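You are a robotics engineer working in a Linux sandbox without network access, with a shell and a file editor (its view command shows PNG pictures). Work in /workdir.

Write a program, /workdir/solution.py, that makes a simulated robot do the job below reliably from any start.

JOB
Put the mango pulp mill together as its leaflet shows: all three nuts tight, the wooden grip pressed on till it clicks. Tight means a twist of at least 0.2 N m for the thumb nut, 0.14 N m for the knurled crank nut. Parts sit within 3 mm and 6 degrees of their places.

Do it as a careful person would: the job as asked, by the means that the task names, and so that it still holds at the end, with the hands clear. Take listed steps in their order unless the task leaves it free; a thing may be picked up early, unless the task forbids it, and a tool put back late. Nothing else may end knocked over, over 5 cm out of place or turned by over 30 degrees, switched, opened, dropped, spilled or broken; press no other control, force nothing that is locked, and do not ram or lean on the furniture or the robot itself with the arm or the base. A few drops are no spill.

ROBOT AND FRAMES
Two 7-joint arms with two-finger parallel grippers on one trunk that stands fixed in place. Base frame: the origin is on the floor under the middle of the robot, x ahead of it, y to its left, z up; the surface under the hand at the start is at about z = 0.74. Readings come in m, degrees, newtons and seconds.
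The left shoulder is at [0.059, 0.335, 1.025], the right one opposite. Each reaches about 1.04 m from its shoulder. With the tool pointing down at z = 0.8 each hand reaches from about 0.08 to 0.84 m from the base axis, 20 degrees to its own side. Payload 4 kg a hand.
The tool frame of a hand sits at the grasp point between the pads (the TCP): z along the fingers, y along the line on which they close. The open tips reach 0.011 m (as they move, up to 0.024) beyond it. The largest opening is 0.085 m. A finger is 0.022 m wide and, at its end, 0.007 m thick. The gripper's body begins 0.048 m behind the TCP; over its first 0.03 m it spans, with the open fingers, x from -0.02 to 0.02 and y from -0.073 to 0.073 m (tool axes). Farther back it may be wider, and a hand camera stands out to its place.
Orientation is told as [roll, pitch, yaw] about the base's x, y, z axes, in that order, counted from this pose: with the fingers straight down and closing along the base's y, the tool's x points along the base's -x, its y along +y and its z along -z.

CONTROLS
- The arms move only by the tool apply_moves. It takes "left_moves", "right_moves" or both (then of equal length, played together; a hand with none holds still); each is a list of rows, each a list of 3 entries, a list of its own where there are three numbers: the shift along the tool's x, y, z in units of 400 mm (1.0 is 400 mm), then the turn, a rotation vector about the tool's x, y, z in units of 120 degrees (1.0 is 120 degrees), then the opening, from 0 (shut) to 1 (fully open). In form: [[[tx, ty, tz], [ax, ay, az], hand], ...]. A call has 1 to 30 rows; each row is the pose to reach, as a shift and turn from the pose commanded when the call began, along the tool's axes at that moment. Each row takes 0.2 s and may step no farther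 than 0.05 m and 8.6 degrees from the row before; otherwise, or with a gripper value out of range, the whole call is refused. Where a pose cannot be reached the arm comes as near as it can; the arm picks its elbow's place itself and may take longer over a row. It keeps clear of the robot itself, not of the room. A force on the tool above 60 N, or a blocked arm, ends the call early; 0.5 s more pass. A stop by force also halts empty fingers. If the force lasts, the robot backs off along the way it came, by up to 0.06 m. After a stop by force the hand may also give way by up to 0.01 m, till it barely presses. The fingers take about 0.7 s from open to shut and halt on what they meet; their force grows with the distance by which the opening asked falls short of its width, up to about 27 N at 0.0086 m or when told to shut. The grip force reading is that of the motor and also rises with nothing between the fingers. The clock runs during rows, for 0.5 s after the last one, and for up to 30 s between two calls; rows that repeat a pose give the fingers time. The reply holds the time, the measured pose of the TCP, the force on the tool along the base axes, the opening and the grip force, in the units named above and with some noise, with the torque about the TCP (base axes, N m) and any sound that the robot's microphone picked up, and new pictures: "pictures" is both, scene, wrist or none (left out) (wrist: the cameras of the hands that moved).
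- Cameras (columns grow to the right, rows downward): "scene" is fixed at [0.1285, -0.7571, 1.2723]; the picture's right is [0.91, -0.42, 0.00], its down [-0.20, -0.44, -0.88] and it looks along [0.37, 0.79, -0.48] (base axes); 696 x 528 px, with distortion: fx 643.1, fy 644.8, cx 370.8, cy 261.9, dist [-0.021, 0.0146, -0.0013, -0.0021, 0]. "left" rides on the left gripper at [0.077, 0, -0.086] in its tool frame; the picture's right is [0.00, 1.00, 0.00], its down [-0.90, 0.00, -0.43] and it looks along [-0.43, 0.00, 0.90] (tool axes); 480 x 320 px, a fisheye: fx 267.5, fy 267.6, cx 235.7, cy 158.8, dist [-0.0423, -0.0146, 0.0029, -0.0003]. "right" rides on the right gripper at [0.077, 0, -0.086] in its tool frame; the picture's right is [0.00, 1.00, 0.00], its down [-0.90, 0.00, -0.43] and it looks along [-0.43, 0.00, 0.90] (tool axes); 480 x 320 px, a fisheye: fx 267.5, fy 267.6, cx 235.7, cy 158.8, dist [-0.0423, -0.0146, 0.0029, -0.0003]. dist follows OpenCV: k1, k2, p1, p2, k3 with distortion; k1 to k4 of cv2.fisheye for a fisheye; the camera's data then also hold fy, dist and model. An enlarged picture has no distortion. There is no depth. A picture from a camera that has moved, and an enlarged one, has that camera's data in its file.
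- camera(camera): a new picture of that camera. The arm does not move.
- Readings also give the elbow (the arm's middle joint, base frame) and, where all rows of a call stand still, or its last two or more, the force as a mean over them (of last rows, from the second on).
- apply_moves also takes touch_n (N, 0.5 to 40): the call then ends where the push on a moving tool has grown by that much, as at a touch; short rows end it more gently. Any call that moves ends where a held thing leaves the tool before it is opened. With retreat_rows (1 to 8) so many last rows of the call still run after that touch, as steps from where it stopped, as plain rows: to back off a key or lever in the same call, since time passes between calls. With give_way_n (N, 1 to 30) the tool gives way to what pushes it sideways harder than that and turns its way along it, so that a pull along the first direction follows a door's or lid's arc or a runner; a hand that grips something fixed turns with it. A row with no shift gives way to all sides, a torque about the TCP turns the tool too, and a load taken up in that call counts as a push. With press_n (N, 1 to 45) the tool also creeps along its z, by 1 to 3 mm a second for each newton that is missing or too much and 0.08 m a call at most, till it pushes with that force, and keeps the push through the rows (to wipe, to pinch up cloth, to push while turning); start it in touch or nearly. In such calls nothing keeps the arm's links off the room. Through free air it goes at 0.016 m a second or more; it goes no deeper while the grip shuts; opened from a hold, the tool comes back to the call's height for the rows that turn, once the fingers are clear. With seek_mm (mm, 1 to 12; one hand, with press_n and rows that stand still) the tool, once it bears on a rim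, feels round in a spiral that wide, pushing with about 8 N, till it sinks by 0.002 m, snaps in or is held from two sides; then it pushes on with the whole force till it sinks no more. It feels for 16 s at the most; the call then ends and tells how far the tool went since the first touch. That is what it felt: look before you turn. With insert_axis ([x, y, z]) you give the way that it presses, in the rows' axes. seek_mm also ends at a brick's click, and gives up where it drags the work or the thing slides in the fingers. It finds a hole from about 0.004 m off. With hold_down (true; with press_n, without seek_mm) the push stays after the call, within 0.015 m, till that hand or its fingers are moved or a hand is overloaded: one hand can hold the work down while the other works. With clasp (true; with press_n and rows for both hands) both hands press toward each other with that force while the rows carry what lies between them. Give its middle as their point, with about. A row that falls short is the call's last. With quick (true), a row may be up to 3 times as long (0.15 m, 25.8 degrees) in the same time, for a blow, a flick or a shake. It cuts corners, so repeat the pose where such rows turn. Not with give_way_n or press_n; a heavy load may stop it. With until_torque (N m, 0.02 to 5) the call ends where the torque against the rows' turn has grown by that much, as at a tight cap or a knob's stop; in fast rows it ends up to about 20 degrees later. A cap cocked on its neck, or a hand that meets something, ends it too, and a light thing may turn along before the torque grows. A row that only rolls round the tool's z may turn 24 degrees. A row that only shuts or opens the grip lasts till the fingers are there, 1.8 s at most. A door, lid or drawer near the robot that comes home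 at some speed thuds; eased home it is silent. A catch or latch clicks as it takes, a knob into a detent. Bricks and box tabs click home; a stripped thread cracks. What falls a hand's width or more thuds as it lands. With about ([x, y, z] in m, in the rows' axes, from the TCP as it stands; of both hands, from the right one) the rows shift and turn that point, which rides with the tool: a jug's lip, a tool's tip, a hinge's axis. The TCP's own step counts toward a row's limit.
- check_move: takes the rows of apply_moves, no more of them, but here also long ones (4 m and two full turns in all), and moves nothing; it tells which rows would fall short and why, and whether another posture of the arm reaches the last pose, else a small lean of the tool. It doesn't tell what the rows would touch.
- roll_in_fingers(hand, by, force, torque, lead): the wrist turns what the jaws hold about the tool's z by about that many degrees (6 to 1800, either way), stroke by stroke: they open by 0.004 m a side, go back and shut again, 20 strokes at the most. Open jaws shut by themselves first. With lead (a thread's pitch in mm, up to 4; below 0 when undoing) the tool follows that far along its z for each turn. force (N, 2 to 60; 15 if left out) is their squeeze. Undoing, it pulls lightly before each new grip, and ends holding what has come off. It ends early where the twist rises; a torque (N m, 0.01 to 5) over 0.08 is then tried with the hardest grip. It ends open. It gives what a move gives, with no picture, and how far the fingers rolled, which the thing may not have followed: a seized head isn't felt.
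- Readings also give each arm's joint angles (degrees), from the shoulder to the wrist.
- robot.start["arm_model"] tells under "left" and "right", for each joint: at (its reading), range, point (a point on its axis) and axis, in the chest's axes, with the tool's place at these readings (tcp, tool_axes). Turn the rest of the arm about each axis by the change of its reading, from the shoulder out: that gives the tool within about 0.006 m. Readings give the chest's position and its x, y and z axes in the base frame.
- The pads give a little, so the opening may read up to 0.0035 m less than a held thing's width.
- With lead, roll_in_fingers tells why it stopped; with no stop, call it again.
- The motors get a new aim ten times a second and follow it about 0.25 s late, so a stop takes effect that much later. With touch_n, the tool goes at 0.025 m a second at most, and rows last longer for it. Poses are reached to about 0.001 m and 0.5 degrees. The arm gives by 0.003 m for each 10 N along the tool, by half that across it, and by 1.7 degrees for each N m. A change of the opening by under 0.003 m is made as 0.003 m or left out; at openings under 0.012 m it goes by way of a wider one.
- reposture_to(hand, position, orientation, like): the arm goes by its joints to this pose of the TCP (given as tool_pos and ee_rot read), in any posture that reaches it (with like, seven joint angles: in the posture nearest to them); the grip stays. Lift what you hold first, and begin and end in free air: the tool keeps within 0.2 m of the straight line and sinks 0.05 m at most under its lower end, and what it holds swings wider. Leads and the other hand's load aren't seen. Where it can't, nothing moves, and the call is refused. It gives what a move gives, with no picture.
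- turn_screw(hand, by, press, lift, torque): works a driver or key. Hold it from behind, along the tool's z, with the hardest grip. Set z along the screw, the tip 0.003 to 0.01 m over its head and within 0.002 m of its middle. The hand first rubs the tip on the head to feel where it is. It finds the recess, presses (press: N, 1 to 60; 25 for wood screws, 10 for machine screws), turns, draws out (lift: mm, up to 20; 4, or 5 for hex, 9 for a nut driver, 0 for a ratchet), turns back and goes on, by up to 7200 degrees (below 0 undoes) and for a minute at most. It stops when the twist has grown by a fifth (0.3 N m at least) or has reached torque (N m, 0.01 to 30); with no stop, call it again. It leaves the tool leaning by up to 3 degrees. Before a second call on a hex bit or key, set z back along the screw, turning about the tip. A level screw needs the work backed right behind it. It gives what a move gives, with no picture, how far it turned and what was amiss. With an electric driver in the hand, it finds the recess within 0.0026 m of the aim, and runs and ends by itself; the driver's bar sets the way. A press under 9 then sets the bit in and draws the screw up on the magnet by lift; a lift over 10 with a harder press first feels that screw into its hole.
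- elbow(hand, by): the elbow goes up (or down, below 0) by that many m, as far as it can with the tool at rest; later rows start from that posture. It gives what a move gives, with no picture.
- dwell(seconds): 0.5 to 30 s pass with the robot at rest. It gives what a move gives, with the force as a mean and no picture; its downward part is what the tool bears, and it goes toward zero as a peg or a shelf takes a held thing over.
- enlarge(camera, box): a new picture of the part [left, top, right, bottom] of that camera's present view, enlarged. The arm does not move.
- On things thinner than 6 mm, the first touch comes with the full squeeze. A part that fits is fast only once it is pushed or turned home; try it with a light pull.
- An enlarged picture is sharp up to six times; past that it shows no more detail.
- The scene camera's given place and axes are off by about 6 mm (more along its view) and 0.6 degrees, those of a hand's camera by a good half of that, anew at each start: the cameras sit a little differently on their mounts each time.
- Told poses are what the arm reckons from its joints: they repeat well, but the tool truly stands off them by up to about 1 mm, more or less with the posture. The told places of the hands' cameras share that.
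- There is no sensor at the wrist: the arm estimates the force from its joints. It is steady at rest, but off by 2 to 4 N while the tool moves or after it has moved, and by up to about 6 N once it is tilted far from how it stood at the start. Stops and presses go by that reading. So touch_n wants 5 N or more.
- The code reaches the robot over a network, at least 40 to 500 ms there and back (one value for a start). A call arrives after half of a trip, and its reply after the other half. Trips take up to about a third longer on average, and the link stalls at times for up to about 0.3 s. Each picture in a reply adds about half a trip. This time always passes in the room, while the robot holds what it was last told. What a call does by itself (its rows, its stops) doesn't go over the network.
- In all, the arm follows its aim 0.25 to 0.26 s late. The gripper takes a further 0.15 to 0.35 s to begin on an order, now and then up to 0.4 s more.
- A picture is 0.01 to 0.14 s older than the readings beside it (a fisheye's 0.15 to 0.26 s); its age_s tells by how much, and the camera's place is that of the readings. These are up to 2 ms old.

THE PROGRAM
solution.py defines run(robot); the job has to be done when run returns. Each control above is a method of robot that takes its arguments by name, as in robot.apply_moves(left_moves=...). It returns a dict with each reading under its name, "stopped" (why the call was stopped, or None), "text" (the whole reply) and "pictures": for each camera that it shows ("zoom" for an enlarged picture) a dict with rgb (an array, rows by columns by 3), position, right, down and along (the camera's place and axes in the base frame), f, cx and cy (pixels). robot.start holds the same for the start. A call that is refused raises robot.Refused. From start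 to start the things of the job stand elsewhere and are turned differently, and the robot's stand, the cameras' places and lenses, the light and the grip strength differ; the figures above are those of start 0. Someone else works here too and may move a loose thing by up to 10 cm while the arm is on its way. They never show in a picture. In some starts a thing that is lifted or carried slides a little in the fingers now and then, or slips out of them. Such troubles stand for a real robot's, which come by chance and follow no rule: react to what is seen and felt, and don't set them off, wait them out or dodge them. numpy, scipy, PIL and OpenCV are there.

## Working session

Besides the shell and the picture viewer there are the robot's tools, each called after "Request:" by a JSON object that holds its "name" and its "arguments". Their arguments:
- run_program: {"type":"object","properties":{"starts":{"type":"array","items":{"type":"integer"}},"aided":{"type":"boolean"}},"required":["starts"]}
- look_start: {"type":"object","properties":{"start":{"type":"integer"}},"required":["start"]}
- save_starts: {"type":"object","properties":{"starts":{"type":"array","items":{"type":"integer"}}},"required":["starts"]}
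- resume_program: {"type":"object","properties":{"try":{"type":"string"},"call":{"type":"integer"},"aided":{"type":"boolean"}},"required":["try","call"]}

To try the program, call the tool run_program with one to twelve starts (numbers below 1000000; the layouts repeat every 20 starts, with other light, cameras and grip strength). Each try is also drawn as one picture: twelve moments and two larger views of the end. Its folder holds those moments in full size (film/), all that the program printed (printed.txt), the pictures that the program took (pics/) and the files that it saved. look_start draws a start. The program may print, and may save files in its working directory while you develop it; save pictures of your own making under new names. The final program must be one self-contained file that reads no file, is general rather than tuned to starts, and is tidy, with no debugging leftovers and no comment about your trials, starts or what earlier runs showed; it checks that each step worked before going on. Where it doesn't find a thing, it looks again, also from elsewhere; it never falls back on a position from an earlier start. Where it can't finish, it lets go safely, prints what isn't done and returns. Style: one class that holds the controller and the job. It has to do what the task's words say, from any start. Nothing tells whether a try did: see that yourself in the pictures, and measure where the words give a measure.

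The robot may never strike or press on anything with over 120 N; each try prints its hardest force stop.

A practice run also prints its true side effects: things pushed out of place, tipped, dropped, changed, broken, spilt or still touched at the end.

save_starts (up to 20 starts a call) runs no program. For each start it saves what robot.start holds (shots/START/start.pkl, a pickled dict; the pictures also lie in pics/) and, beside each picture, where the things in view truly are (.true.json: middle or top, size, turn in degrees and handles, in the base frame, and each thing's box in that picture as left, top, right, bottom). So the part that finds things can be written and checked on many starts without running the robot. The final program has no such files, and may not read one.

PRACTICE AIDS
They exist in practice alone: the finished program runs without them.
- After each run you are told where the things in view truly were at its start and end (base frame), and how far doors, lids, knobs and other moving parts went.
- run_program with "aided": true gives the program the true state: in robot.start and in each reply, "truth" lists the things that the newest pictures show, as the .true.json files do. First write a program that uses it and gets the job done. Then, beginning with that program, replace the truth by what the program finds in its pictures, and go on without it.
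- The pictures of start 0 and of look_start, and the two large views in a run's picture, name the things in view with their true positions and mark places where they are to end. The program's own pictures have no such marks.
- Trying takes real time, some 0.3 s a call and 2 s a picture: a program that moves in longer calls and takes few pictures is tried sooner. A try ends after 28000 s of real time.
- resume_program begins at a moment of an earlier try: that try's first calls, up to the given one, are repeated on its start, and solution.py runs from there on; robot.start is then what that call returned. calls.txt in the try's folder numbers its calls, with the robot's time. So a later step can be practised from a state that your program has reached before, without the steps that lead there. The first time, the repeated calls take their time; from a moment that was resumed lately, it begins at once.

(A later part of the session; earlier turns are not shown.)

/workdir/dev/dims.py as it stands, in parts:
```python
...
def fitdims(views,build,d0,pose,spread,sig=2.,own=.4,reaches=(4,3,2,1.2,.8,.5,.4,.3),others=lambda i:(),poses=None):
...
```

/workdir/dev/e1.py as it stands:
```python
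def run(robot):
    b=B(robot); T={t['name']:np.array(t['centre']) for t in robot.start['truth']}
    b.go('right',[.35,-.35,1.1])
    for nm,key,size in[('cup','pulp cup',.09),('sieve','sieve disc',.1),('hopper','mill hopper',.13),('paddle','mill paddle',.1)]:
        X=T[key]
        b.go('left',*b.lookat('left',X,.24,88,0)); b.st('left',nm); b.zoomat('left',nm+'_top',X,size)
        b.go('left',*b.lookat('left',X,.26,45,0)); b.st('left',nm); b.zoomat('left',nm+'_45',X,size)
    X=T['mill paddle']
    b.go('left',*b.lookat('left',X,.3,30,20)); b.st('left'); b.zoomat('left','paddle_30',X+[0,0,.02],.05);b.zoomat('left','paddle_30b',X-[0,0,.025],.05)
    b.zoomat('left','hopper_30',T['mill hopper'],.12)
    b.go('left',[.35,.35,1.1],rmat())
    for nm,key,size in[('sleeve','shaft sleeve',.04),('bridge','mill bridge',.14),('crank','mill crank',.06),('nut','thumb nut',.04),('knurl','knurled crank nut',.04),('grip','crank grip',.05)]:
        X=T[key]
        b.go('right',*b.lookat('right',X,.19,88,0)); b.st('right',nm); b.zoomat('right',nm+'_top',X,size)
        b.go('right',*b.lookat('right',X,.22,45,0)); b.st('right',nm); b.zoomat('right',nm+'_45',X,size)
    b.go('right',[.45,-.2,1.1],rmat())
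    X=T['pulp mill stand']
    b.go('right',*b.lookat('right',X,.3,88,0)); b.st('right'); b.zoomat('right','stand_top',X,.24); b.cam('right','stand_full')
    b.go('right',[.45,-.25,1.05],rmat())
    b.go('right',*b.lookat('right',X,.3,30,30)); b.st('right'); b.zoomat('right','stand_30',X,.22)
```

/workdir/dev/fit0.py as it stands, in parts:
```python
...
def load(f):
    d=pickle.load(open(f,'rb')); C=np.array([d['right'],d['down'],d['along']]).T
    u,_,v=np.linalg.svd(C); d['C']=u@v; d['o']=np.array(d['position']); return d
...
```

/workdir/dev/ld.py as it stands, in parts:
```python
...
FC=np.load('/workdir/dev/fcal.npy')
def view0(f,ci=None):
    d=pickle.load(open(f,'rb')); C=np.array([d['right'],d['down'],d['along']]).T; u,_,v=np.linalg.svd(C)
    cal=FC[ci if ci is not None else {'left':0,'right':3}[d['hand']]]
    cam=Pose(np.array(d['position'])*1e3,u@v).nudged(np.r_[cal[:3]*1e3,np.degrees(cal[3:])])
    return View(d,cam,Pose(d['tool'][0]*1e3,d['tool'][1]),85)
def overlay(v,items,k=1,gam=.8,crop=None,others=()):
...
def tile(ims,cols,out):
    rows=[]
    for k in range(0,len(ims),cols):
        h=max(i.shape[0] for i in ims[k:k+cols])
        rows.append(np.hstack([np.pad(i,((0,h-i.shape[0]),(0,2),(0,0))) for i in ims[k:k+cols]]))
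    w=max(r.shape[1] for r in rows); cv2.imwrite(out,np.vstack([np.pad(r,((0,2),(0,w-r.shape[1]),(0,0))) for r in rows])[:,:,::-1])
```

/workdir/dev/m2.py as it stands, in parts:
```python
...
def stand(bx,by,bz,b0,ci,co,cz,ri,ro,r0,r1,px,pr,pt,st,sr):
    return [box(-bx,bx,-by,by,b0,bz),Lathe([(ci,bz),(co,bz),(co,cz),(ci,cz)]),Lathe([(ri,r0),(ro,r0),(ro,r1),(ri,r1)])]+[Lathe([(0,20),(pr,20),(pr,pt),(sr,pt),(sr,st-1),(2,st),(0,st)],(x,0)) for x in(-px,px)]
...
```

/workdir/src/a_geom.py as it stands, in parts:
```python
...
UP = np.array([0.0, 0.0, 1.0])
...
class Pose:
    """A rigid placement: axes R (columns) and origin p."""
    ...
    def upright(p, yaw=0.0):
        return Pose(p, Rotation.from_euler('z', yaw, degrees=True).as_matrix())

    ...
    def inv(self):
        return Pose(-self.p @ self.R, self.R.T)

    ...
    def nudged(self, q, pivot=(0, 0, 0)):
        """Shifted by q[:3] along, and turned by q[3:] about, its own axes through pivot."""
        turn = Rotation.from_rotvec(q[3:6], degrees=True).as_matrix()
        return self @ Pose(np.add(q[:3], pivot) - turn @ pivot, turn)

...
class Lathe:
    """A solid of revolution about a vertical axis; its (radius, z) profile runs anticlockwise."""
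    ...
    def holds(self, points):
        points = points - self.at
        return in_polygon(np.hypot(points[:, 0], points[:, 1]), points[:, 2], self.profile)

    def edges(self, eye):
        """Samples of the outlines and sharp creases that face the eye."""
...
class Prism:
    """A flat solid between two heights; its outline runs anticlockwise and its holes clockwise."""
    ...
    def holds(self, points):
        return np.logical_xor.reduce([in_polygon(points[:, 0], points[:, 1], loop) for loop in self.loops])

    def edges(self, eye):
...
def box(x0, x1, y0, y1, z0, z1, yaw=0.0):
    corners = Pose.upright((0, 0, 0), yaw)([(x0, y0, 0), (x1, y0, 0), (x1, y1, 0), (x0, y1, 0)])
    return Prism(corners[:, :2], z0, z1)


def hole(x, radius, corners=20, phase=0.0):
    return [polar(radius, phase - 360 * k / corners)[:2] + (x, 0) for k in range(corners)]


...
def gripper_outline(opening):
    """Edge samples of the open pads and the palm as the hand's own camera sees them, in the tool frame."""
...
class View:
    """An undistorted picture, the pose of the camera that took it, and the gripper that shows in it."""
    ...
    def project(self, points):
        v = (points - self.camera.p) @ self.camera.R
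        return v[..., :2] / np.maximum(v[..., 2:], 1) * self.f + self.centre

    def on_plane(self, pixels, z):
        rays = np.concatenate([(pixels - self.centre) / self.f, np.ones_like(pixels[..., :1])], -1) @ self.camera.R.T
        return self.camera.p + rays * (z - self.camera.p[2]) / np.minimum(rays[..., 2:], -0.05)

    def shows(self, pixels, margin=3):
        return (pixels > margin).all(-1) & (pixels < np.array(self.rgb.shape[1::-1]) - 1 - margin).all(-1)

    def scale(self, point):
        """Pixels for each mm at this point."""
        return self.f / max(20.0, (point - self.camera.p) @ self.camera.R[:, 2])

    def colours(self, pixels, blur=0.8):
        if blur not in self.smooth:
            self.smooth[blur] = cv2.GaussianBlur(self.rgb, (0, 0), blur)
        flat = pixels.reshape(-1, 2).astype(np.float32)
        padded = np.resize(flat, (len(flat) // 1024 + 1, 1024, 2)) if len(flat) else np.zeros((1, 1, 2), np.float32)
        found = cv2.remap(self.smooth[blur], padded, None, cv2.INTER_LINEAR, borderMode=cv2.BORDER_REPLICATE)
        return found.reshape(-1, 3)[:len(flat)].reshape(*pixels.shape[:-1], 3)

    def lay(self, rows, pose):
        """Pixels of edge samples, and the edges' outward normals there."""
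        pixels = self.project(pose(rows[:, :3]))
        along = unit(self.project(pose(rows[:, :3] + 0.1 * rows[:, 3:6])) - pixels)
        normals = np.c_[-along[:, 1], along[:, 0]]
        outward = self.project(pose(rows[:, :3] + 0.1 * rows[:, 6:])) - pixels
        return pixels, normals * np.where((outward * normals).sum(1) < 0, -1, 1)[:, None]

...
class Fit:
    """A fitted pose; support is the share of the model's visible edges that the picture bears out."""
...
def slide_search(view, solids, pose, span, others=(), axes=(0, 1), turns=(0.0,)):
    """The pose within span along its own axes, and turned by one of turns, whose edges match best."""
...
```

View /workdir/v/a.png

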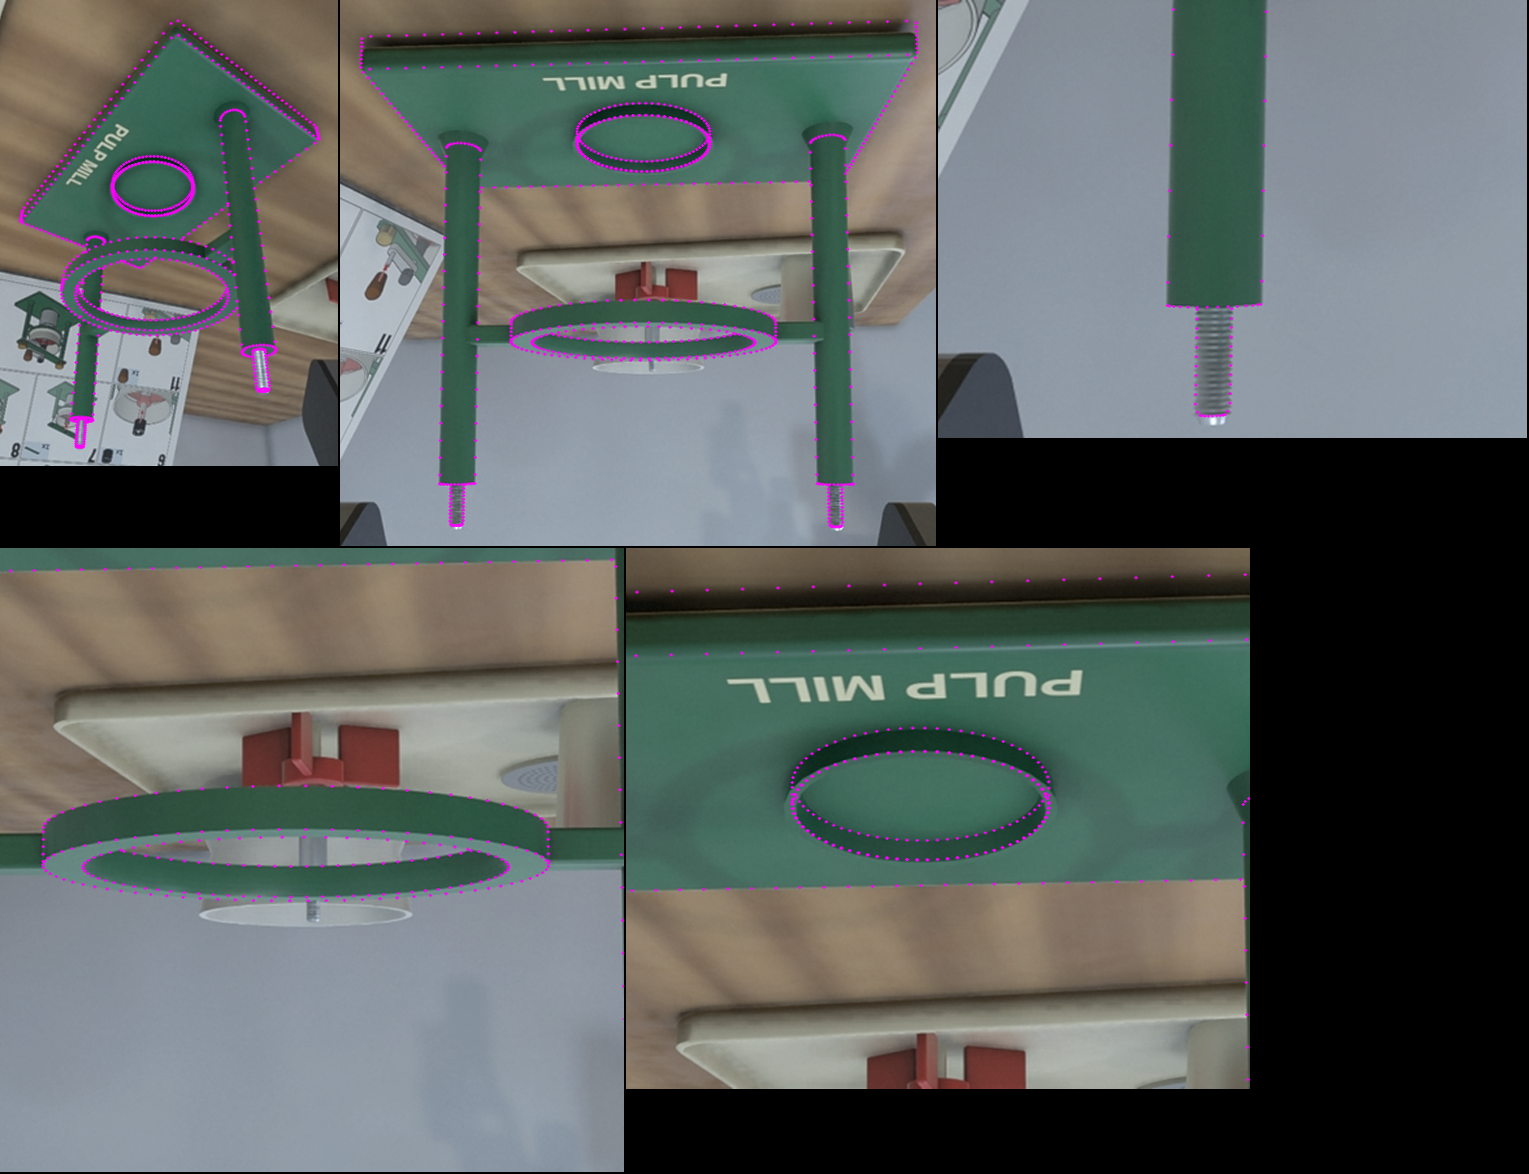

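```bash
cd /workdir/dev; cat > m3.py <<'E'
from dims import *
R='../runs/003_start0/'
def VV(*n): return [view0(R+f+'.pkl') for f in n]
ims=[]
def go(names,b,d,p,yaw=0,sp=[3,3,0,0,0,0],k=1,**kw):
    V=VV(*names); P=Pose.upright(p,yaw); Ps=[slide_search(v,b(**d),P,4) for v in V]
    s,P=fitdims(V,b,d,P,sp,poses=Ps,reaches=(2,1.5,1,.7,.5,.4,.3),own=.3,**kw); ims.extend(overlay(v,[(s,p)],k,crop=12) for v,p in list(zip(V,P))[-2:])
go(['cup_top','cup_45'],lambda r0,r1,ri:[Lathe([(0,0),(r0,0),(r1,58),(ri,58),(r0-3,3),(0,3)])],dict(r0=27,r1=29,ri=26),(417,249,744))
go(['hopper_top','hopper_45','hopper_30'],lambda ro,ri,rw,zw,rf,zf,rs,zs,rl,zl,r0:[Lathe([(r0-3,0),(r0,0),(46,18),(46,zf),(rf,zf),(rw,zw),(ro,70),(ri,70),(rs,zs),(rs,zl),(rl,zl),(rl,20)])],dict(ro=55,ri=52,rw=49,zw=36,rf=53,zf=27,rs=45,zs=30,rl=39,zl=27,r0=16),(572,374,744))
go(['sieve_top','sieve_45'],lambda r,t,h,ri,r2:[Lathe([(0,0),(r,0),(r,t),(h,t),(h,17),(ri,17),(r2,14),(r2,3),(0,3)])],dict(r=44,t=3,h=10,ri=6,r2=4),(427,374,744))
go(['paddle_top','paddle_45','paddle_30','paddle_30b'],lambda rp,rh,h0,h1,rs,zs,hx,zh,b0,b1,bt,bz,st:[Lathe([(0,0),(1.5,0),(rp,3),(rp,h0),(rh,h0),(rh,h1),(rs,h1),(rs,zs),(0,zs)]),Prism(hole(0,hx,6,30)[::-1],zs,zh),Lathe([(0,zh),(st,zh),(st,85),(2,86),(0,86)])]+[box(b0,b1,-bt,bt,0,bz,120*k) for k in range(3)],dict(rp=3.5,rh=12.5,h0=17,h1=26,rs=6,zs=66,hx=4.85,zh=73,b0=11.5,b1=40,bt=2,bz=24,st=2.9),(546,251,744),-90,[3,3,0,0,0,2])
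tile(ims,4,'../v/a.png'); ims=[]
go(['sleeve_top','sleeve_45'],lambda r,ri,rc,h:[Lathe([(ri,0),(r,0),(r,h),(rc,h),(ri,h-2)])],dict(r=11,ri=6.5,rc=7.7,h=23),(510,-181,744))
go(['bridge_top','bridge_45'],lambda L,W,px,r,rc,t:[Prism([(-L,-W),(L,-W),(L,W),(-L,W)],0,t,[hole(-px,r),hole(0,rc),hole(px,r)])],dict(L=95,W=14,px=80,r=3.6,rc=6.6,t=8),(582,-269,768),-92,[3,3,0,0,0,2])
def crank(a,w,xs,xe,we,t,hx,px,pr,ph):
    h=[(-a,-w+5),(-a+1.5,-w+1.5),(-a+5,-w),(xs,-w),(xe-7.5,-we),(xe-2.2,-we+2.5),(xe,-we+7)]
    return [Prism(h+[(x,-y) for x,y in h[::-1]],0,t,[hole(0,hx,6,30)]),Lathe([(0,t),(pr,t),(pr,ph-1),(pr-1,ph),(0,ph)],(px,0))]
go(['crank_top','crank_45'],crank,dict(a=11,w=11.5,xs=11,xe=58,we=9,t=8,hx=5.2,px=50,pr=4,ph=30),(508,-257,744),-92,[3,3,0,0,0,2])
nut=lambda r,r1,z1,r2,z2,h:[Lathe([(0,0),(r,0),(r,z1-3),(r1,z1),(r2,z2),(0,h)])]
go(['nut_top','nut_45'],nut,dict(r=13.3,r1=13,z1=15,r2=7,z2=17.5,h=18),(388,-252,744))
go(['knurl_top','knurl_45'],nut,dict(r=11,r1=10.6,z1=14,r2=6,z2=16.5,h=17),(385,-332,744))
go(['grip_top','grip_45'],lambda r0,r1,z1,r2,z2,r3,z3:[Lathe([(0,0),(r0,0),(r1,z1),(r2,z2),(r3,z3),(0,34)])],dict(r0=9.5,r1=13.3,z1=22,r2=12.5,z2=29,r3=7,z3=33.5),(444,-349,744))
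tile(ims,4,'../v/b.png')
E
python m3.py
```

```text
{'r0': 25.88, 'r1': 28.94, 'ri': 25.84} [417.4 247.5 744.3] 0.0 own 0.37
{'ro': 54.89, 'ri': 51.75, 'rw': 49.39, 'zw': 39.1, 'rf': 52.05, 'zf': 27.05, 'rs': 44.82, 'zs': 30.0, 'rl': 38.91, 'zl': 30.92, 'r0': 18.89} [572.7 372.7 743.2] 0.0 own 0.85
{'r': 43.84, 't': 3.0, 'h': 9.98, 'ri': 5.83, 'r2': 3.95} [428.2 373.7 743.9] 0.0 own 0.12
{'rp': 3.62, 'rh': 12.93, 'h0': 17.03, 'h1': 26.59, 'rs': 5.98, 'zs': 66.13, 'hx': 4.68, 'zh': 73.78, 'b0': 12.31, 'b1': 39.75, 'bt': 1.88, 'bz': 24.48, 'st': 1.52} [547.2 249.9 743.9] -90.12 own 0.24
{'r': 11.01, 'ri': 6.61, 'rc': 7.76, 'h': 23.11} [ 510.2 -181.4  743.9] 0.0 own 0.13
{'L': 94.82, 'W': 14.0, 'px': 79.89, 'r': 3.69, 'rc': 6.88, 't': 7.92} [ 582.5 -269.6  767.8] -91.91 own 0.25
{'a': 11.07, 'w': 11.04, 'xs': 10.85, 'xe': 57.73, 'we': 8.65, 't': 8.97, 'hx': 5.04, 'px': 49.97, 'pr': 3.98, 'ph': 29.94} [ 507.3 -256.3  743.8] -91.89 own 0.18
{'r': 13.13, 'r1': 12.93, 'z1': 14.41, 'r2': 7.0, 'z2': 17.5, 'h': 18.0} [ 388.2 -252.4  744. ] -0.0 own 0.15
{'r': 10.95, 'r1': 10.4, 'z1': 13.81, 'r2': 6.0, 'z2': 16.5, 'h': 17.0} [ 386.2 -333.   744. ] 0.0 own 0.1
{'r0': 9.09, 'r1': 13.45, 'z1': 22.52, 'r2': 13.2, 'z2': 29.39, 'r3': 7.0, 'z3': 33.5} [ 444.5 -349.5  744. ] -0.0 own 0.28
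```

View /workdir/v/a.png

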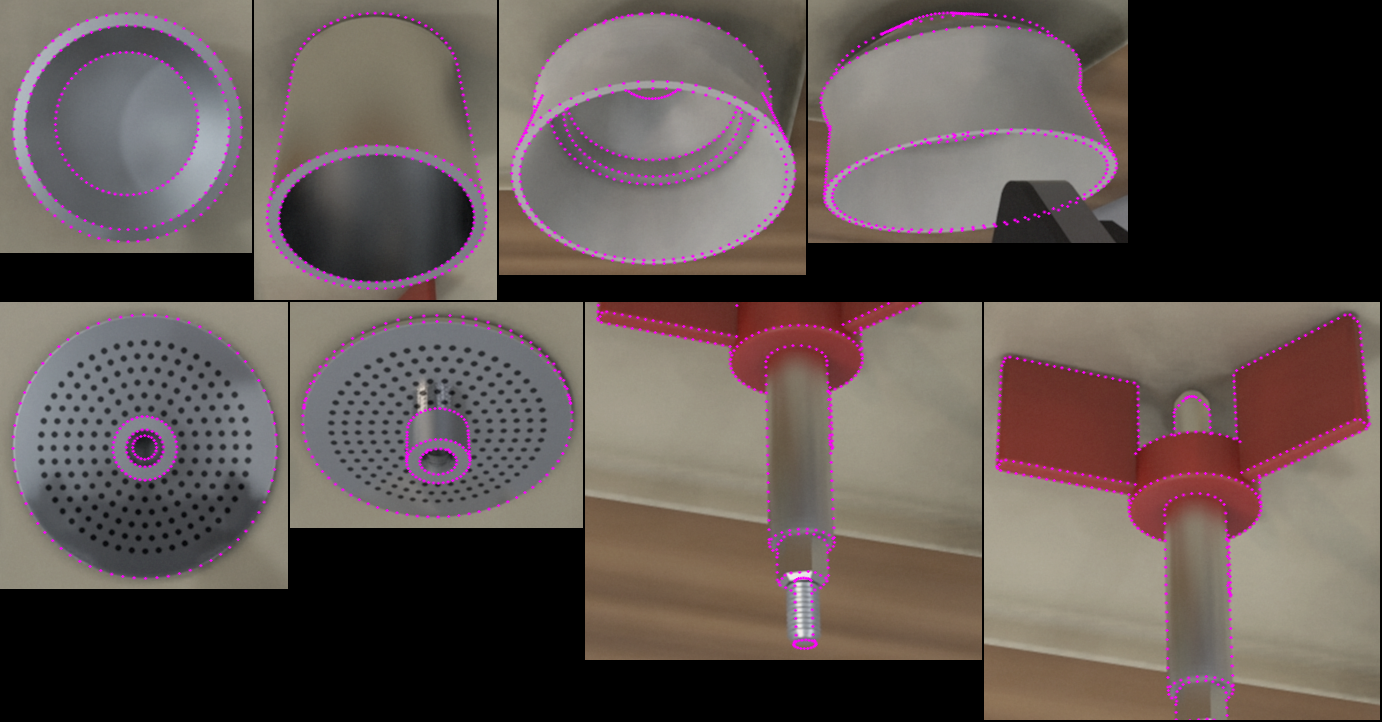

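View /workdir/v/b.png

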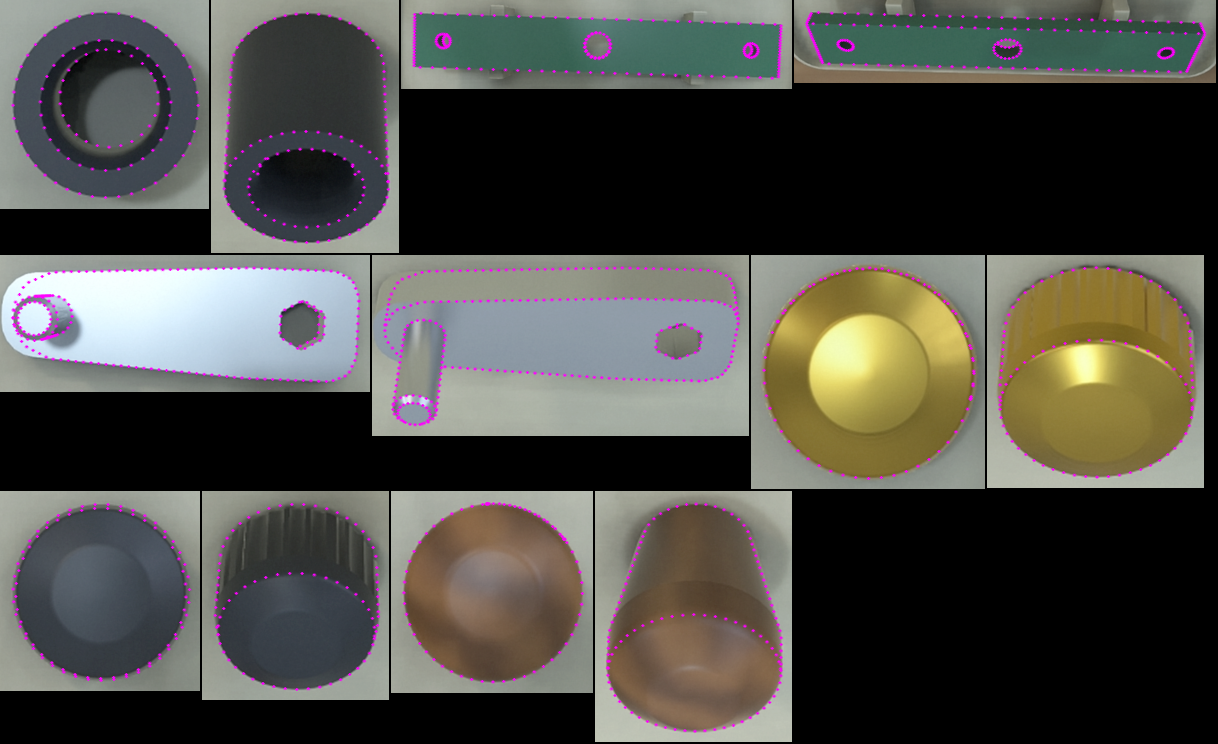

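```bash
cd /workdir; cat > src/b_parts.py <<'E'


# The parts, each with its foot at z = 0, and the heights at which they sit in the stand.
TABLE, TRAY = 740.0, 744.0
POST_X, POST_TOP, STUD_TOP = 80.0, 165.0, 184.0
CUP_SEAT, HOPPER_SEAT, SIEVE_SEAT, PADDLE_SEAT = 14.0, 80.0, 110.5, 114.0
BRIDGE_TOP, PIN_X = POST_TOP + 8, 50.0
HUB_TOP, SHOULDER, SHAFT_TOP = 26.5, 66.0, 86.0


def stud(bottom, top, at=(0, 0)):
    return Lathe([(0, bottom), (2.8, bottom), (2.8, top - 1.2), (1.9, top), (0, top)], at)


def mirrored(half):
    return half + [(x, -y) for x, y in half[::-1]]


def green(r, g, b):
    return np.clip((g / (r + 4) - 1.15) * 5, 0, 1) * np.clip((g / (b + 1) - 0.85) * 8, 0, 1)


def red(r, g, b):
    return np.clip((r / (g + 4) - 1.5) * 3, 0, 1) * np.clip((b / (g + 1) - 0.6) * 6, 0, 1)


def brass(r, g, b):
    return np.clip((g / (b + 4) - 1.7) * 2, 0, 1) * np.clip((g / (r + 1) - 0.62) * 10, 0, 1)


def brown(r, g, b):
    return np.clip((r / (g + 2) - 1.1) * 6, 0, 1) * np.clip((r / (b + 2) - 1.1) * 4, 0, 1)


def black(r, g, b):
    return np.clip((105 - np.maximum(r, g)) / 25, 0, 1) * np.clip((1.4 - np.maximum(r, g) / (np.minimum(r, b) + 3)) * 6, 0, 1)


def grey(r, g, b):
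    return np.clip((1.45 - np.maximum(r, g) / (np.minimum(r, b) + 3)) * 4, 0, 1) * np.clip((g - 25) / 25, 0, 1)


class Part:
    """What a part looks like.

    face is the height of the outline by which it is first spotted, colour rates a pixel as its own,
    and period is the turn after which it looks the same (0 for a round part).
    """

    def __init__(self, name, solids, face, colour, period=0, rest=TRAY):
        self.name, self.solids, self.face, self.colour = name, solids, face, colour
        self.period, self.rest = period, rest
        self.height = max(solid.high[2] for solid in solids)
        self.radius = max(np.abs(np.r_[solid.low[:2], solid.high[:2]]).max() for solid in solids)


STAND = Part('stand', [
    box(-99.3, 99.3, -59.3, 59.3, 6, 13.7), Lathe([(28.3, 14), (30.3, 14), (30.3, 19), (28.3, 19)]),
    Lathe([(47.3, 99), (56, 99), (56, 107), (47.3, 107)]),
    *(Lathe([(0, 22), (7.4, 22), (7.4, POST_TOP), (0, POST_TOP)], (x, 0)) for x in (-POST_X, POST_X)),
    *(stud(POST_TOP, STUD_TOP, (x, 0)) for x in (-POST_X, POST_X))], 107, green, 180, TABLE)
CUP = Part('cup', [Lathe([(0, 0), (25.9, 0), (29, 58), (25.9, 58), (23, 3), (0, 3)])], 58, grey)
HOPPER = Part('hopper', [Lathe([(14, 0), (17, 0), (46, 19), (46, 27), (52, 27), (49.4, 39), (55, 70), (51.8, 70),
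                                (44.9, 32), (44.9, 30.5), (39, 30.5), (39, 20)])], 70, grey)
SIEVE = Part('sieve', [Lathe([(0, 0), (43.9, 0), (43.9, 3), (10, 3), (10, 17), (5.8, 17), (4, 14.5), (4, 3), (0, 3)])],
             3, grey)
PADDLE = Part('paddle', [
    Lathe([(0, 0), (1.5, 0), (3.6, 3), (3.6, 17), (12.9, 17), (12.9, HUB_TOP), (6, HUB_TOP), (6, SHOULDER - 0.7),
           (5.3, SHOULDER), (0, SHOULDER)]),
    Prism(hole(0, 4.65, 6, 30)[::-1], SHOULDER, 73.8), stud(73.8, SHAFT_TOP),
    *(box(12.3, 39.8, -1.9, 1.9, 0, 24.5, 120 * k) for k in range(3))], 24.5, red, 120)
SLEEVE = Part('sleeve', [Lathe([(6.6, 0), (11, 0), (11, 23), (7.8, 23), (6.6, 21)])], 23, black)
BRIDGE = Part('bridge', [Prism(mirrored([(-95, -14), (95, -14)]), 0, 8,
                               [hole(-POST_X, 3.7), hole(0, 6.9), hole(POST_X, 3.7)])], 8, green, 180, TRAY + 24)
THUMB_NUT = Part('thumb nut', [Lathe([(0, 0), (13.15, 0), (13.15, 11.4), (12.9, 14.4), (7, 17.5), (0, 18)])], 14.4, brass)
CRANK = Part('crank', [
    Prism(mirrored([(-11, -5), (-10.3, -8), (-8.2, -10.2), (-5, -11), (11, -11), (53.5, -8.3), (57, -7), (59.3, -4.3),
                    (60, -1.5)]), 0, 9, [hole(0, 5.04, 6, 30)]),
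    Lathe([(0, 9), (4, 9), (4, 29), (3, 30), (0, 30)], (PIN_X, 0))], 9, grey, 360)
CRANK_NUT = Part('crank nut', [Lathe([(0, 0), (10.95, 0), (10.95, 10.8), (10.4, 13.8), (6, 16.5), (0, 17)])], 13.8, black)
GRIP = Part('grip', [Lathe([(0, 0), (9.1, 0), (13.45, 22.5), (13.2, 29.4), (7, 33.5), (0, 34)])], 29.4, brown)


def spot(view, part, taken=(), most=4):
    """The likeliest places of part on the table in a wide view, best first; taken lists bodies to pass over."""
    cell = 1.5
    xs, ys = np.arange(180, 920, cell), np.arange(-600, 600, cell)
    grid = np.stack([*np.meshgrid(xs, ys), np.full((len(ys), len(xs)), part.rest + part.face)], -1)
    pixels = view.project(grid)
    image = view.colours(pixels, max(0.5, round(0.4 * cell * view.scale(view.on_plane(view.centre, TABLE)), 1)))
    usable = view.shows(pixels)
    for solids, pose in taken:
        corners = np.vstack([np.stack(np.meshgrid(*zip(s.low, s.high)), -1).reshape(-1, 3) for s in solids])
        outline = cv2.convexHull(view.on_plane(view.project(pose(corners)), grid[0, 0, 2])[:, :2].astype(np.float32))
        mask = cv2.fillConvexPoly(np.zeros(usable.shape, np.uint8), ((outline - grid[0, 0, :2]) / cell).astype(np.int32), 1)
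        usable &= mask == 0
    gx, gy = (cv2.Sobel(image, cv2.CV_32F, *order, scale=1 / 8) for order in ((1, 0), (0, 1)))
    field = np.stack([(gx * gx - gy * gy).sum(2), (2 * gx * gy).sum(2)], -1)
    strength = (np.linalg.norm(field, axis=2) + 1e-6) ** 0.5
    field *= (usable * np.tanh(strength / (0.04 * image.mean(2) + 2)) / strength ** 2)[..., None].astype(np.float32)
    tint = (part.colour(*np.moveaxis(image, 2, 0)) * usable).astype(np.float32)

    rows = np.vstack([solid.edges(1e5 * UP) for solid in part.solids])
    rows = rows[(np.abs(rows[:, 2] - part.face) < 2.5) & (np.abs(rows[:, 5]) < 0.1)]
    half = int(np.linalg.norm(rows[:, :2], axis=1).max() / cell) + 2
    ticks = np.arange(-half, half + 1) * cell
    patch = np.stack([*np.meshgrid(ticks, ticks), np.full((len(ticks),) * 2, part.face - 1.0)], -1).reshape(-1, 3)
    step = np.degrees(2.5 / (half * cell))
    best, best_yaw = np.zeros(usable.shape, np.float32), np.zeros(usable.shape, np.float32)
    for yaw in np.arange(0, part.period, step) if part.period and part is not STAND else (0.0,):
        turn = Pose.upright((0, 0, 0), yaw)
        column, row = np.round(turn(rows[:, :3])[:, :2] / cell).astype(int).T + half
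        double = 2 * (np.arctan2(rows[:, 4], rows[:, 3]) + np.radians(yaw + 90))
        score = 0
        for k, wave in enumerate((np.cos, np.sin)):
            kernel = np.zeros((len(ticks),) * 2, np.float32)
            np.add.at(kernel, (row, column), wave(double) / len(rows))
            score = score + cv2.filter2D(field[..., k], -1, kernel, borderType=cv2.BORDER_CONSTANT)
        local = turn.inv()(patch)
        body = np.any([s.holds(local) & (s.low[2] < part.face - 1 < s.high[2]) for s in part.solids], 0)
        kernel = (body / body.sum()).reshape(len(ticks), -1).astype(np.float32)
        score = score * cv2.filter2D(tint, -1, kernel, borderType=cv2.BORDER_CONSTANT)
        best_yaw[score > best] = yaw
        best = np.maximum(best, score)
    places = []
    while len(places) < most and best.max() > max(0.12, 0.4 * (places[0][0] if places else 0)):
        row, column = np.unravel_index(best.argmax(), best.shape)
        places.append((best.max(), Pose.upright((xs[column], ys[row], part.rest), best_yaw[row, column])))
        cv2.circle(best, (int(column), int(row)), int(18 / cell), 0, -1)
    return places
E
cat > src/c_eyes.py <<'E'


def camera_pose(picture):
    """The camera's pose as a picture tells it."""
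    u, _, v = np.linalg.svd(np.array([picture['right'], picture['down'], picture['along']]).T)
    return Pose(np.array(picture['position']) * 1000, u @ v)


def fit_mount(picture, mount, opening):
    """Where a hand camera truly sits on its tool, from a picture of the open gripper; mount is the told place."""
    view = View(picture, mount, Pose(), opening)
    rows = gripper_outline(opening)
    pixels, normals = view.lay(rows, Pose())
    shifts = np.stack(np.meshgrid(*[np.arange(-8, 8.1, 0.8)] * 3), -1).reshape(-1, 3)
    trial = view.project(rows[::2, :3] - shifts[:, None])
    outside, inside = (view.colours(trial + way * normals[::2], 1.5).mean(-1) + 3 for way in (4, -4))
    q = np.r_[shifts[np.tanh(2 * np.log(outside / inside)).mean(1).argmax()] @ mount.R, np.zeros(4)]

    def misses(values):
        view.camera = mount.nudged(values)
        return ((view.project(rows[:, :3]) - found) * normals).sum(1) + values[6]

    for reach in (8, 5, 3, 2.5):
        view.camera = mount.nudged(q)
        pixels, normals = view.lay(rows, Pose())
        offsets = np.arange(-reach - 0.5, reach + 0.6, 0.25)
        profile = view.colours(pixels[:, None] + offsets[:, None] * normals[:, None]).mean(-1)
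        rise = np.maximum(profile[:, 4:] - profile[:, :-4], 0) + 1e-3
        peak = np.maximum(rise - 0.6 * rise.max(1, keepdims=True), 0)
        found = pixels + (peak @ offsets[2:-2] / peak.sum(1))[:, None] * normals
        weight = np.minimum(1, rise.max(1) / 8)
        q = least_squares(lambda v: np.r_[misses(v) * weight / 0.3, v / [3, 3, 3, 0.35, 0.35, 0.35, 0.15]], q, loss='soft_l1').x
    return Fit(mount.nudged(q), np.mean((np.abs(misses(q)) < 0.8) & (weight > 0.4)), len(rows))
E
cat > dev/t_spot.py <<'E'
from ld import *
import json,time
exec(open('/workdir/src/c_eyes.py').read())
for ci,(s,h) in enumerate([(s,h) for h in('left','right') for s in(0,9,12)]):
  for i in (0,4):
    d=pickle.load(open(f'../runs/006_start{s}/fing_{h}_{i}.pkl','rb')); m=Pose(d['tool'][0]*1e3,d['tool'][1]).inv()@camera_pose(d)
    r=fit_mount(d,m,{0:85.1,9:85.3,12:85.2}[s]); o=m.inv()@r.pose
    print(s,h,(o.p-FC[ci][:3]*1e3).round(2),(Rotation.from_matrix(o.R).as_rotvec()-FC[ci][3:]).round(4)*1e3,round(r.support,2))
NM={'pulp mill stand':STAND,'pulp cup':CUP,'mill hopper':HOPPER,'sieve disc':SIEVE,'mill paddle':PADDLE,'shaft sleeve':SLEEVE,'mill bridge':BRIDGE,'mill crank':CRANK,'thumb nut':THUMB_NUT,'knurled crank nut':CRANK_NUT,'crank grip':GRIP}
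t0=time.time()
for s in range(20):
    st=pickle.load(open(f'../shots/{s}/start.pkl','rb')); out=f'{s}:'
    for h in('left','right'):
        p=st['pictures'][h]; K=np.array([[p['f'],0,p['cx']],[0,p['fy'],p['cy']],[0,0,1]]); K2=np.array([[280.,0,300],[0,280,200],[0,0,1]])
        m1,m2=cv2.fisheye.initUndistortRectifyMap(K,np.array(p['dist']),np.eye(3),K2,(600,400),cv2.CV_32F)
        q=dict(rgb=cv2.remap(p['rgb'],m1,m2,cv2.INTER_CUBIC),f=280.,cx=300,cy=200); v=View(q,camera_pose(p),Pose(),85)
        T=json.load(open(f'../shots/{s}/pics/000_{h}.true.json'))['things']
        for nm,part in NM.items():
            if (h=='left')!=(part in(STAND,CUP,HOPPER,SIEVE,PADDLE)): continue
            C=[np.array(t['centre'][:2])*1e3 for t in T if t['name']==nm and t['box'][1]>3 and t['box'][0]>3 and t['box'][2]<477]
            if not C: continue
            pl=spot(v,part); ok=[min(np.linalg.norm(P.p[:2]-c) for c in C)<(32 if part is CRANK else 20) for _,P in pl]
            good=max([a for (a,_),o in zip(pl,ok) if o],default=0); bad=max([a for (a,_),o in zip(pl,ok) if not o],default=0)
            out+=f" {part.name[:2]+part.name[-1]}{'!' if bad>=good else ''} {good*100:.0f}/{bad*100:.0f}"
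    print(out)
print(time.time()-t0)
E
cd dev; python t_spot.py
```

```text
0 left [-0.33 -0.51 -0.13] [ 0.2 -0.   0.6] 0.99
0 left [-0.23 -0.48 -0.12] [ 0.4 -0.   0.7] 0.99
9 left [ 0.01  0.05 -0.07] [-0.2 -0.7 -0.7] 0.99
9 left [-0.    0.05 -0.08] [-0.3 -0.6 -0.9] 0.99
12 left [-0.27  0.3   0.39] [ 0.1 -0.1  0.1] 1.0
12 left [-0.26  0.04  0.35] [-2.1 -0.2  0.1] 1.0
0 right [-0.01  0.04  0.01] [ 0.3  0.  -0.1] 0.96
0 right [-0.01  0.15  0.03] [1.1 0.2 0.2] 0.95
9 right [-0.01  0.02  0.05] [-0.1 -0.1 -0.2] 0.99
9 right [-0.03  0.15  0.08] [ 1.   0.2 -0.1] 0.99
12 right [ 0.   -0.02  0.03] [-0.5 -0.   0.2] 0.95
12 right [0.   0.11 0.06] [0.6 0.1 0.2] 0.95
0: std 81/0 hor 85/50 sie 67/57 pae 33/0 sle! 68/69 bre 89/38 crk 78/62 tht 60/0 crt 93/80 grp 73/63
1: hor 85/38 pae 35/0 sle! 0/72 bre 80/34 crk 93/65
2: std 59/27 cup 93/48 hor 70/45 sie 66/46 pae 35/0 sle 64/63 bre 76/42 crk 75/63 tht 75/0 crt 88/79 grp 80/59
3: std 54/0 cup 93/61 hor 61/32 sie 64/55 pae 37/0 sle 64/58 bre 51/41 crk 80/63 tht 61/0 crt 84/72 grp 75/64
4: std 58/0 cup 87/40 hor 71/39 sie 68/53 pae 33/0 sle 64/64 bre 88/36 crk 83/62 tht 80/0 crt 88/83 grp 89/63
5: std 56/0 cup 88/43 hor 85/50 sie 56/44 pae 28/0 sle 73/72 bre 84/35 crk 88/63 tht 71/0 crt 91/86 grp 91/62
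6: std 65/0 cup 90/60 hor 65/38 sie 56/55 pae 33/0 sle 70/54 bre 86/39 crk 88/65 tht 64/0 crt! 65/82 grp 97/63
7: std! 16/18 cup 85/48 hor 50/48 sie 71/46 pae 34/0 sle! 60/61 bre 43/34 crk 72/63 tht 77/0 crt 86/71 grp 77/68
8: cup 91/41 hor 82/45 sie 68/57 pae 40/0 sle 72/65 bre 84/42 crk 76/63 tht 72/0 crt 94/83 grp 92/78
9: std 47/24 cup 85/42 hor 53/36 sie 62/47 pae 33/0 sle 70/59 bre 51/38 crk 76/61 tht 70/0 crt 82/77 grp! 84/86
10: hor 88/51 pae 26/0 sle 62/52 bre 85/39 crk 75/64 grp 87/0
11: hor 85/36 pae 41/0 sle 70/52 bre 75/31 crk 86/62 grp 95/47
12: hor 84/42 pae 42/0 sle 71/49 bre 78/43 crk 83/64 grp 95/53
13: std 62/0 hor 81/41 pae 31/0 sle 46/39 bre 84/45 crk 87/63 grp 97/73
14: std 75/0 cup 85/47 hor 85/54 sie 67/57 pae 31/0 sle 64/62 bre 75/40 crk 76/62 tht 43/0 crt 92/75 grp 77/65
15: std 70/0 cup 93/43 hor 75/39 sie 62/56 pae 32/0 sle 94/68 bre 82/42 crk 82/62 grp 89/47
16: std 73/0 cup 81/46 hor 79/33 sie 61/54 pae 32/0 sle 71/52 bre 83/36 crk 79/68 tht 61/0 crt! 60/86 grp 95/67
17: std 67/0 cup 97/49 hor 84/48 sie 64/54 pae 36/0 sle 79/44 bre 82/43 crk 82/64 tht 71/71 grp 95/49
18: std 58/0 cup 92/48 hor 83/41 sie 65/60 pae 34/0 sle 87/72 bre 77/34 crk 87/64 grp 79/35
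19: hor 86/47 pae 42/0 sle 76/62 bre 81/32 crk 89/63
441.39615511894226
```

```bash
cd /workdir/dev; cat > t1.py <<'E'
from ld import *
exec(open('/workdir/src/c_eyes.py').read())
for s in (0,12):
  M=[]
  for f in [f'cal_left_{k}' for k in range(14)]+['fing_left_0','fing_left_4']:
    d=pickle.load(open(f'../runs/006_start{s}/{f}.pkl','rb')); m=Pose(d['tool'][0]*1e3,d['tool'][1]).inv()@camera_pose(d); M.append(m)
    print(s,f,m.p.round(2),Rotation.from_matrix(M[0].R.T@m.R).as_rotvec(degrees=True).round(2))
E
python t1.py
```

```text
0 cal_left_0 [ 76.2  -0.4 -85.2] [0. 0. 0.]
0 cal_left_1 [ 76.78  -0.33 -85.17] [0.02 0.01 0.02]
0 cal_left_2 [ 77.34  -0.6  -85.1 ] [-0.09  0.    0.06]
0 cal_left_3 [ 7.717e+01  2.000e-02 -8.544e+01] [-0.04  0.01  0.02]
0 cal_left_4 [ 76.8   -0.47 -85.4 ] [-0.02  0.02 -0.02]
0 cal_left_5 [ 76.8   -0.37 -85.3 ] [-0.01  0.02 -0.03]
0 cal_left_6 [ 76.    -0.13 -85.37] [ 0.02  0.05 -0.02]
0 cal_left_7 [ 7.630e+01 -5.000e-02 -8.543e+01] [ 0.03 -0.03  0.02]
0 cal_left_8 [ 7.610e+01 -2.000e-02 -8.527e+01] [0.04 0.02 0.03]
0 cal_left_9 [ 76.09  -0.23 -85.07] [-0.03 -0.05 -0.01]
0 cal_left_10 [ 75.74  -0.15 -85.69] [ 0.03 -0.05  0.03]
0 cal_left_11 [ 7.663e+01  2.000e-02 -8.503e+01] [-0.04 -0.05  0.  ]
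0 cal_left_12 [ 76.17   0.16 -85.32] [-0.07  0.05  0.01]
0 cal_left_13 [ 76.31  -0.14 -85.44] [-0.04 -0.04  0.04]
0 fing_left_0 [ 75.9    0.15 -85.4 ] [-0.01 -0.01 -0.02]
0 fing_left_4 [ 7.59e+01  5.00e-02 -8.54e+01] [-0.01 -0.01 -0.02]
12 cal_left_0 [ 77.4   0.5 -85.4] [0. 0. 0.]
12 cal_left_1 [ 76.53   0.85 -85.17] [-0.06  0.   -0.01]
12 cal_left_2 [ 7.648e+01  4.000e-02 -8.527e+01] [-0.11 -0.01 -0.02]
12 cal_left_3 [ 76.61  -0.68 -85.3 ] [-0.05 -0.08 -0.05]
12 cal_left_4 [ 76.2    0.5  -85.44] [-0.11 -0.04  0.03]
12 cal_left_5 [ 76.     0.4  -85.33] [-0.11  0.03  0.04]
12 cal_left_6 [ 77.05   0.33 -85.43] [0.03 0.06 0.01]
12 cal_left_7 [ 77.25   0.44 -85.53] [0.04 0.07 0.02]
12 cal_left_8 [ 77.3    0.36 -85.6 ] [-0.03  0.04 -0.03]
12 cal_left_9 [ 77.6    0.42 -85.4 ] [-0.04 -0.02  0.01]
12 cal_left_10 [ 76.95   0.36 -85.27] [0.02 0.01 0.02]
12 cal_left_11 [ 77.5    0.3  -85.67] [-0.02  0.02  0.04]
12 cal_left_12 [ 77.35   0.71 -85.72] [-0.04  0.04  0.01]
12 cal_left_13 [ 77.26   0.28 -85.23] [-0.06 -0.01  0.06]
12 fing_left_0 [ 77.2    0.6  -85.67] [ 0.05  0.01 -0.  ]
12 fing_left_4 [ 77.2    0.6  -85.67] [ 0.05  0.02 -0.  ]
```

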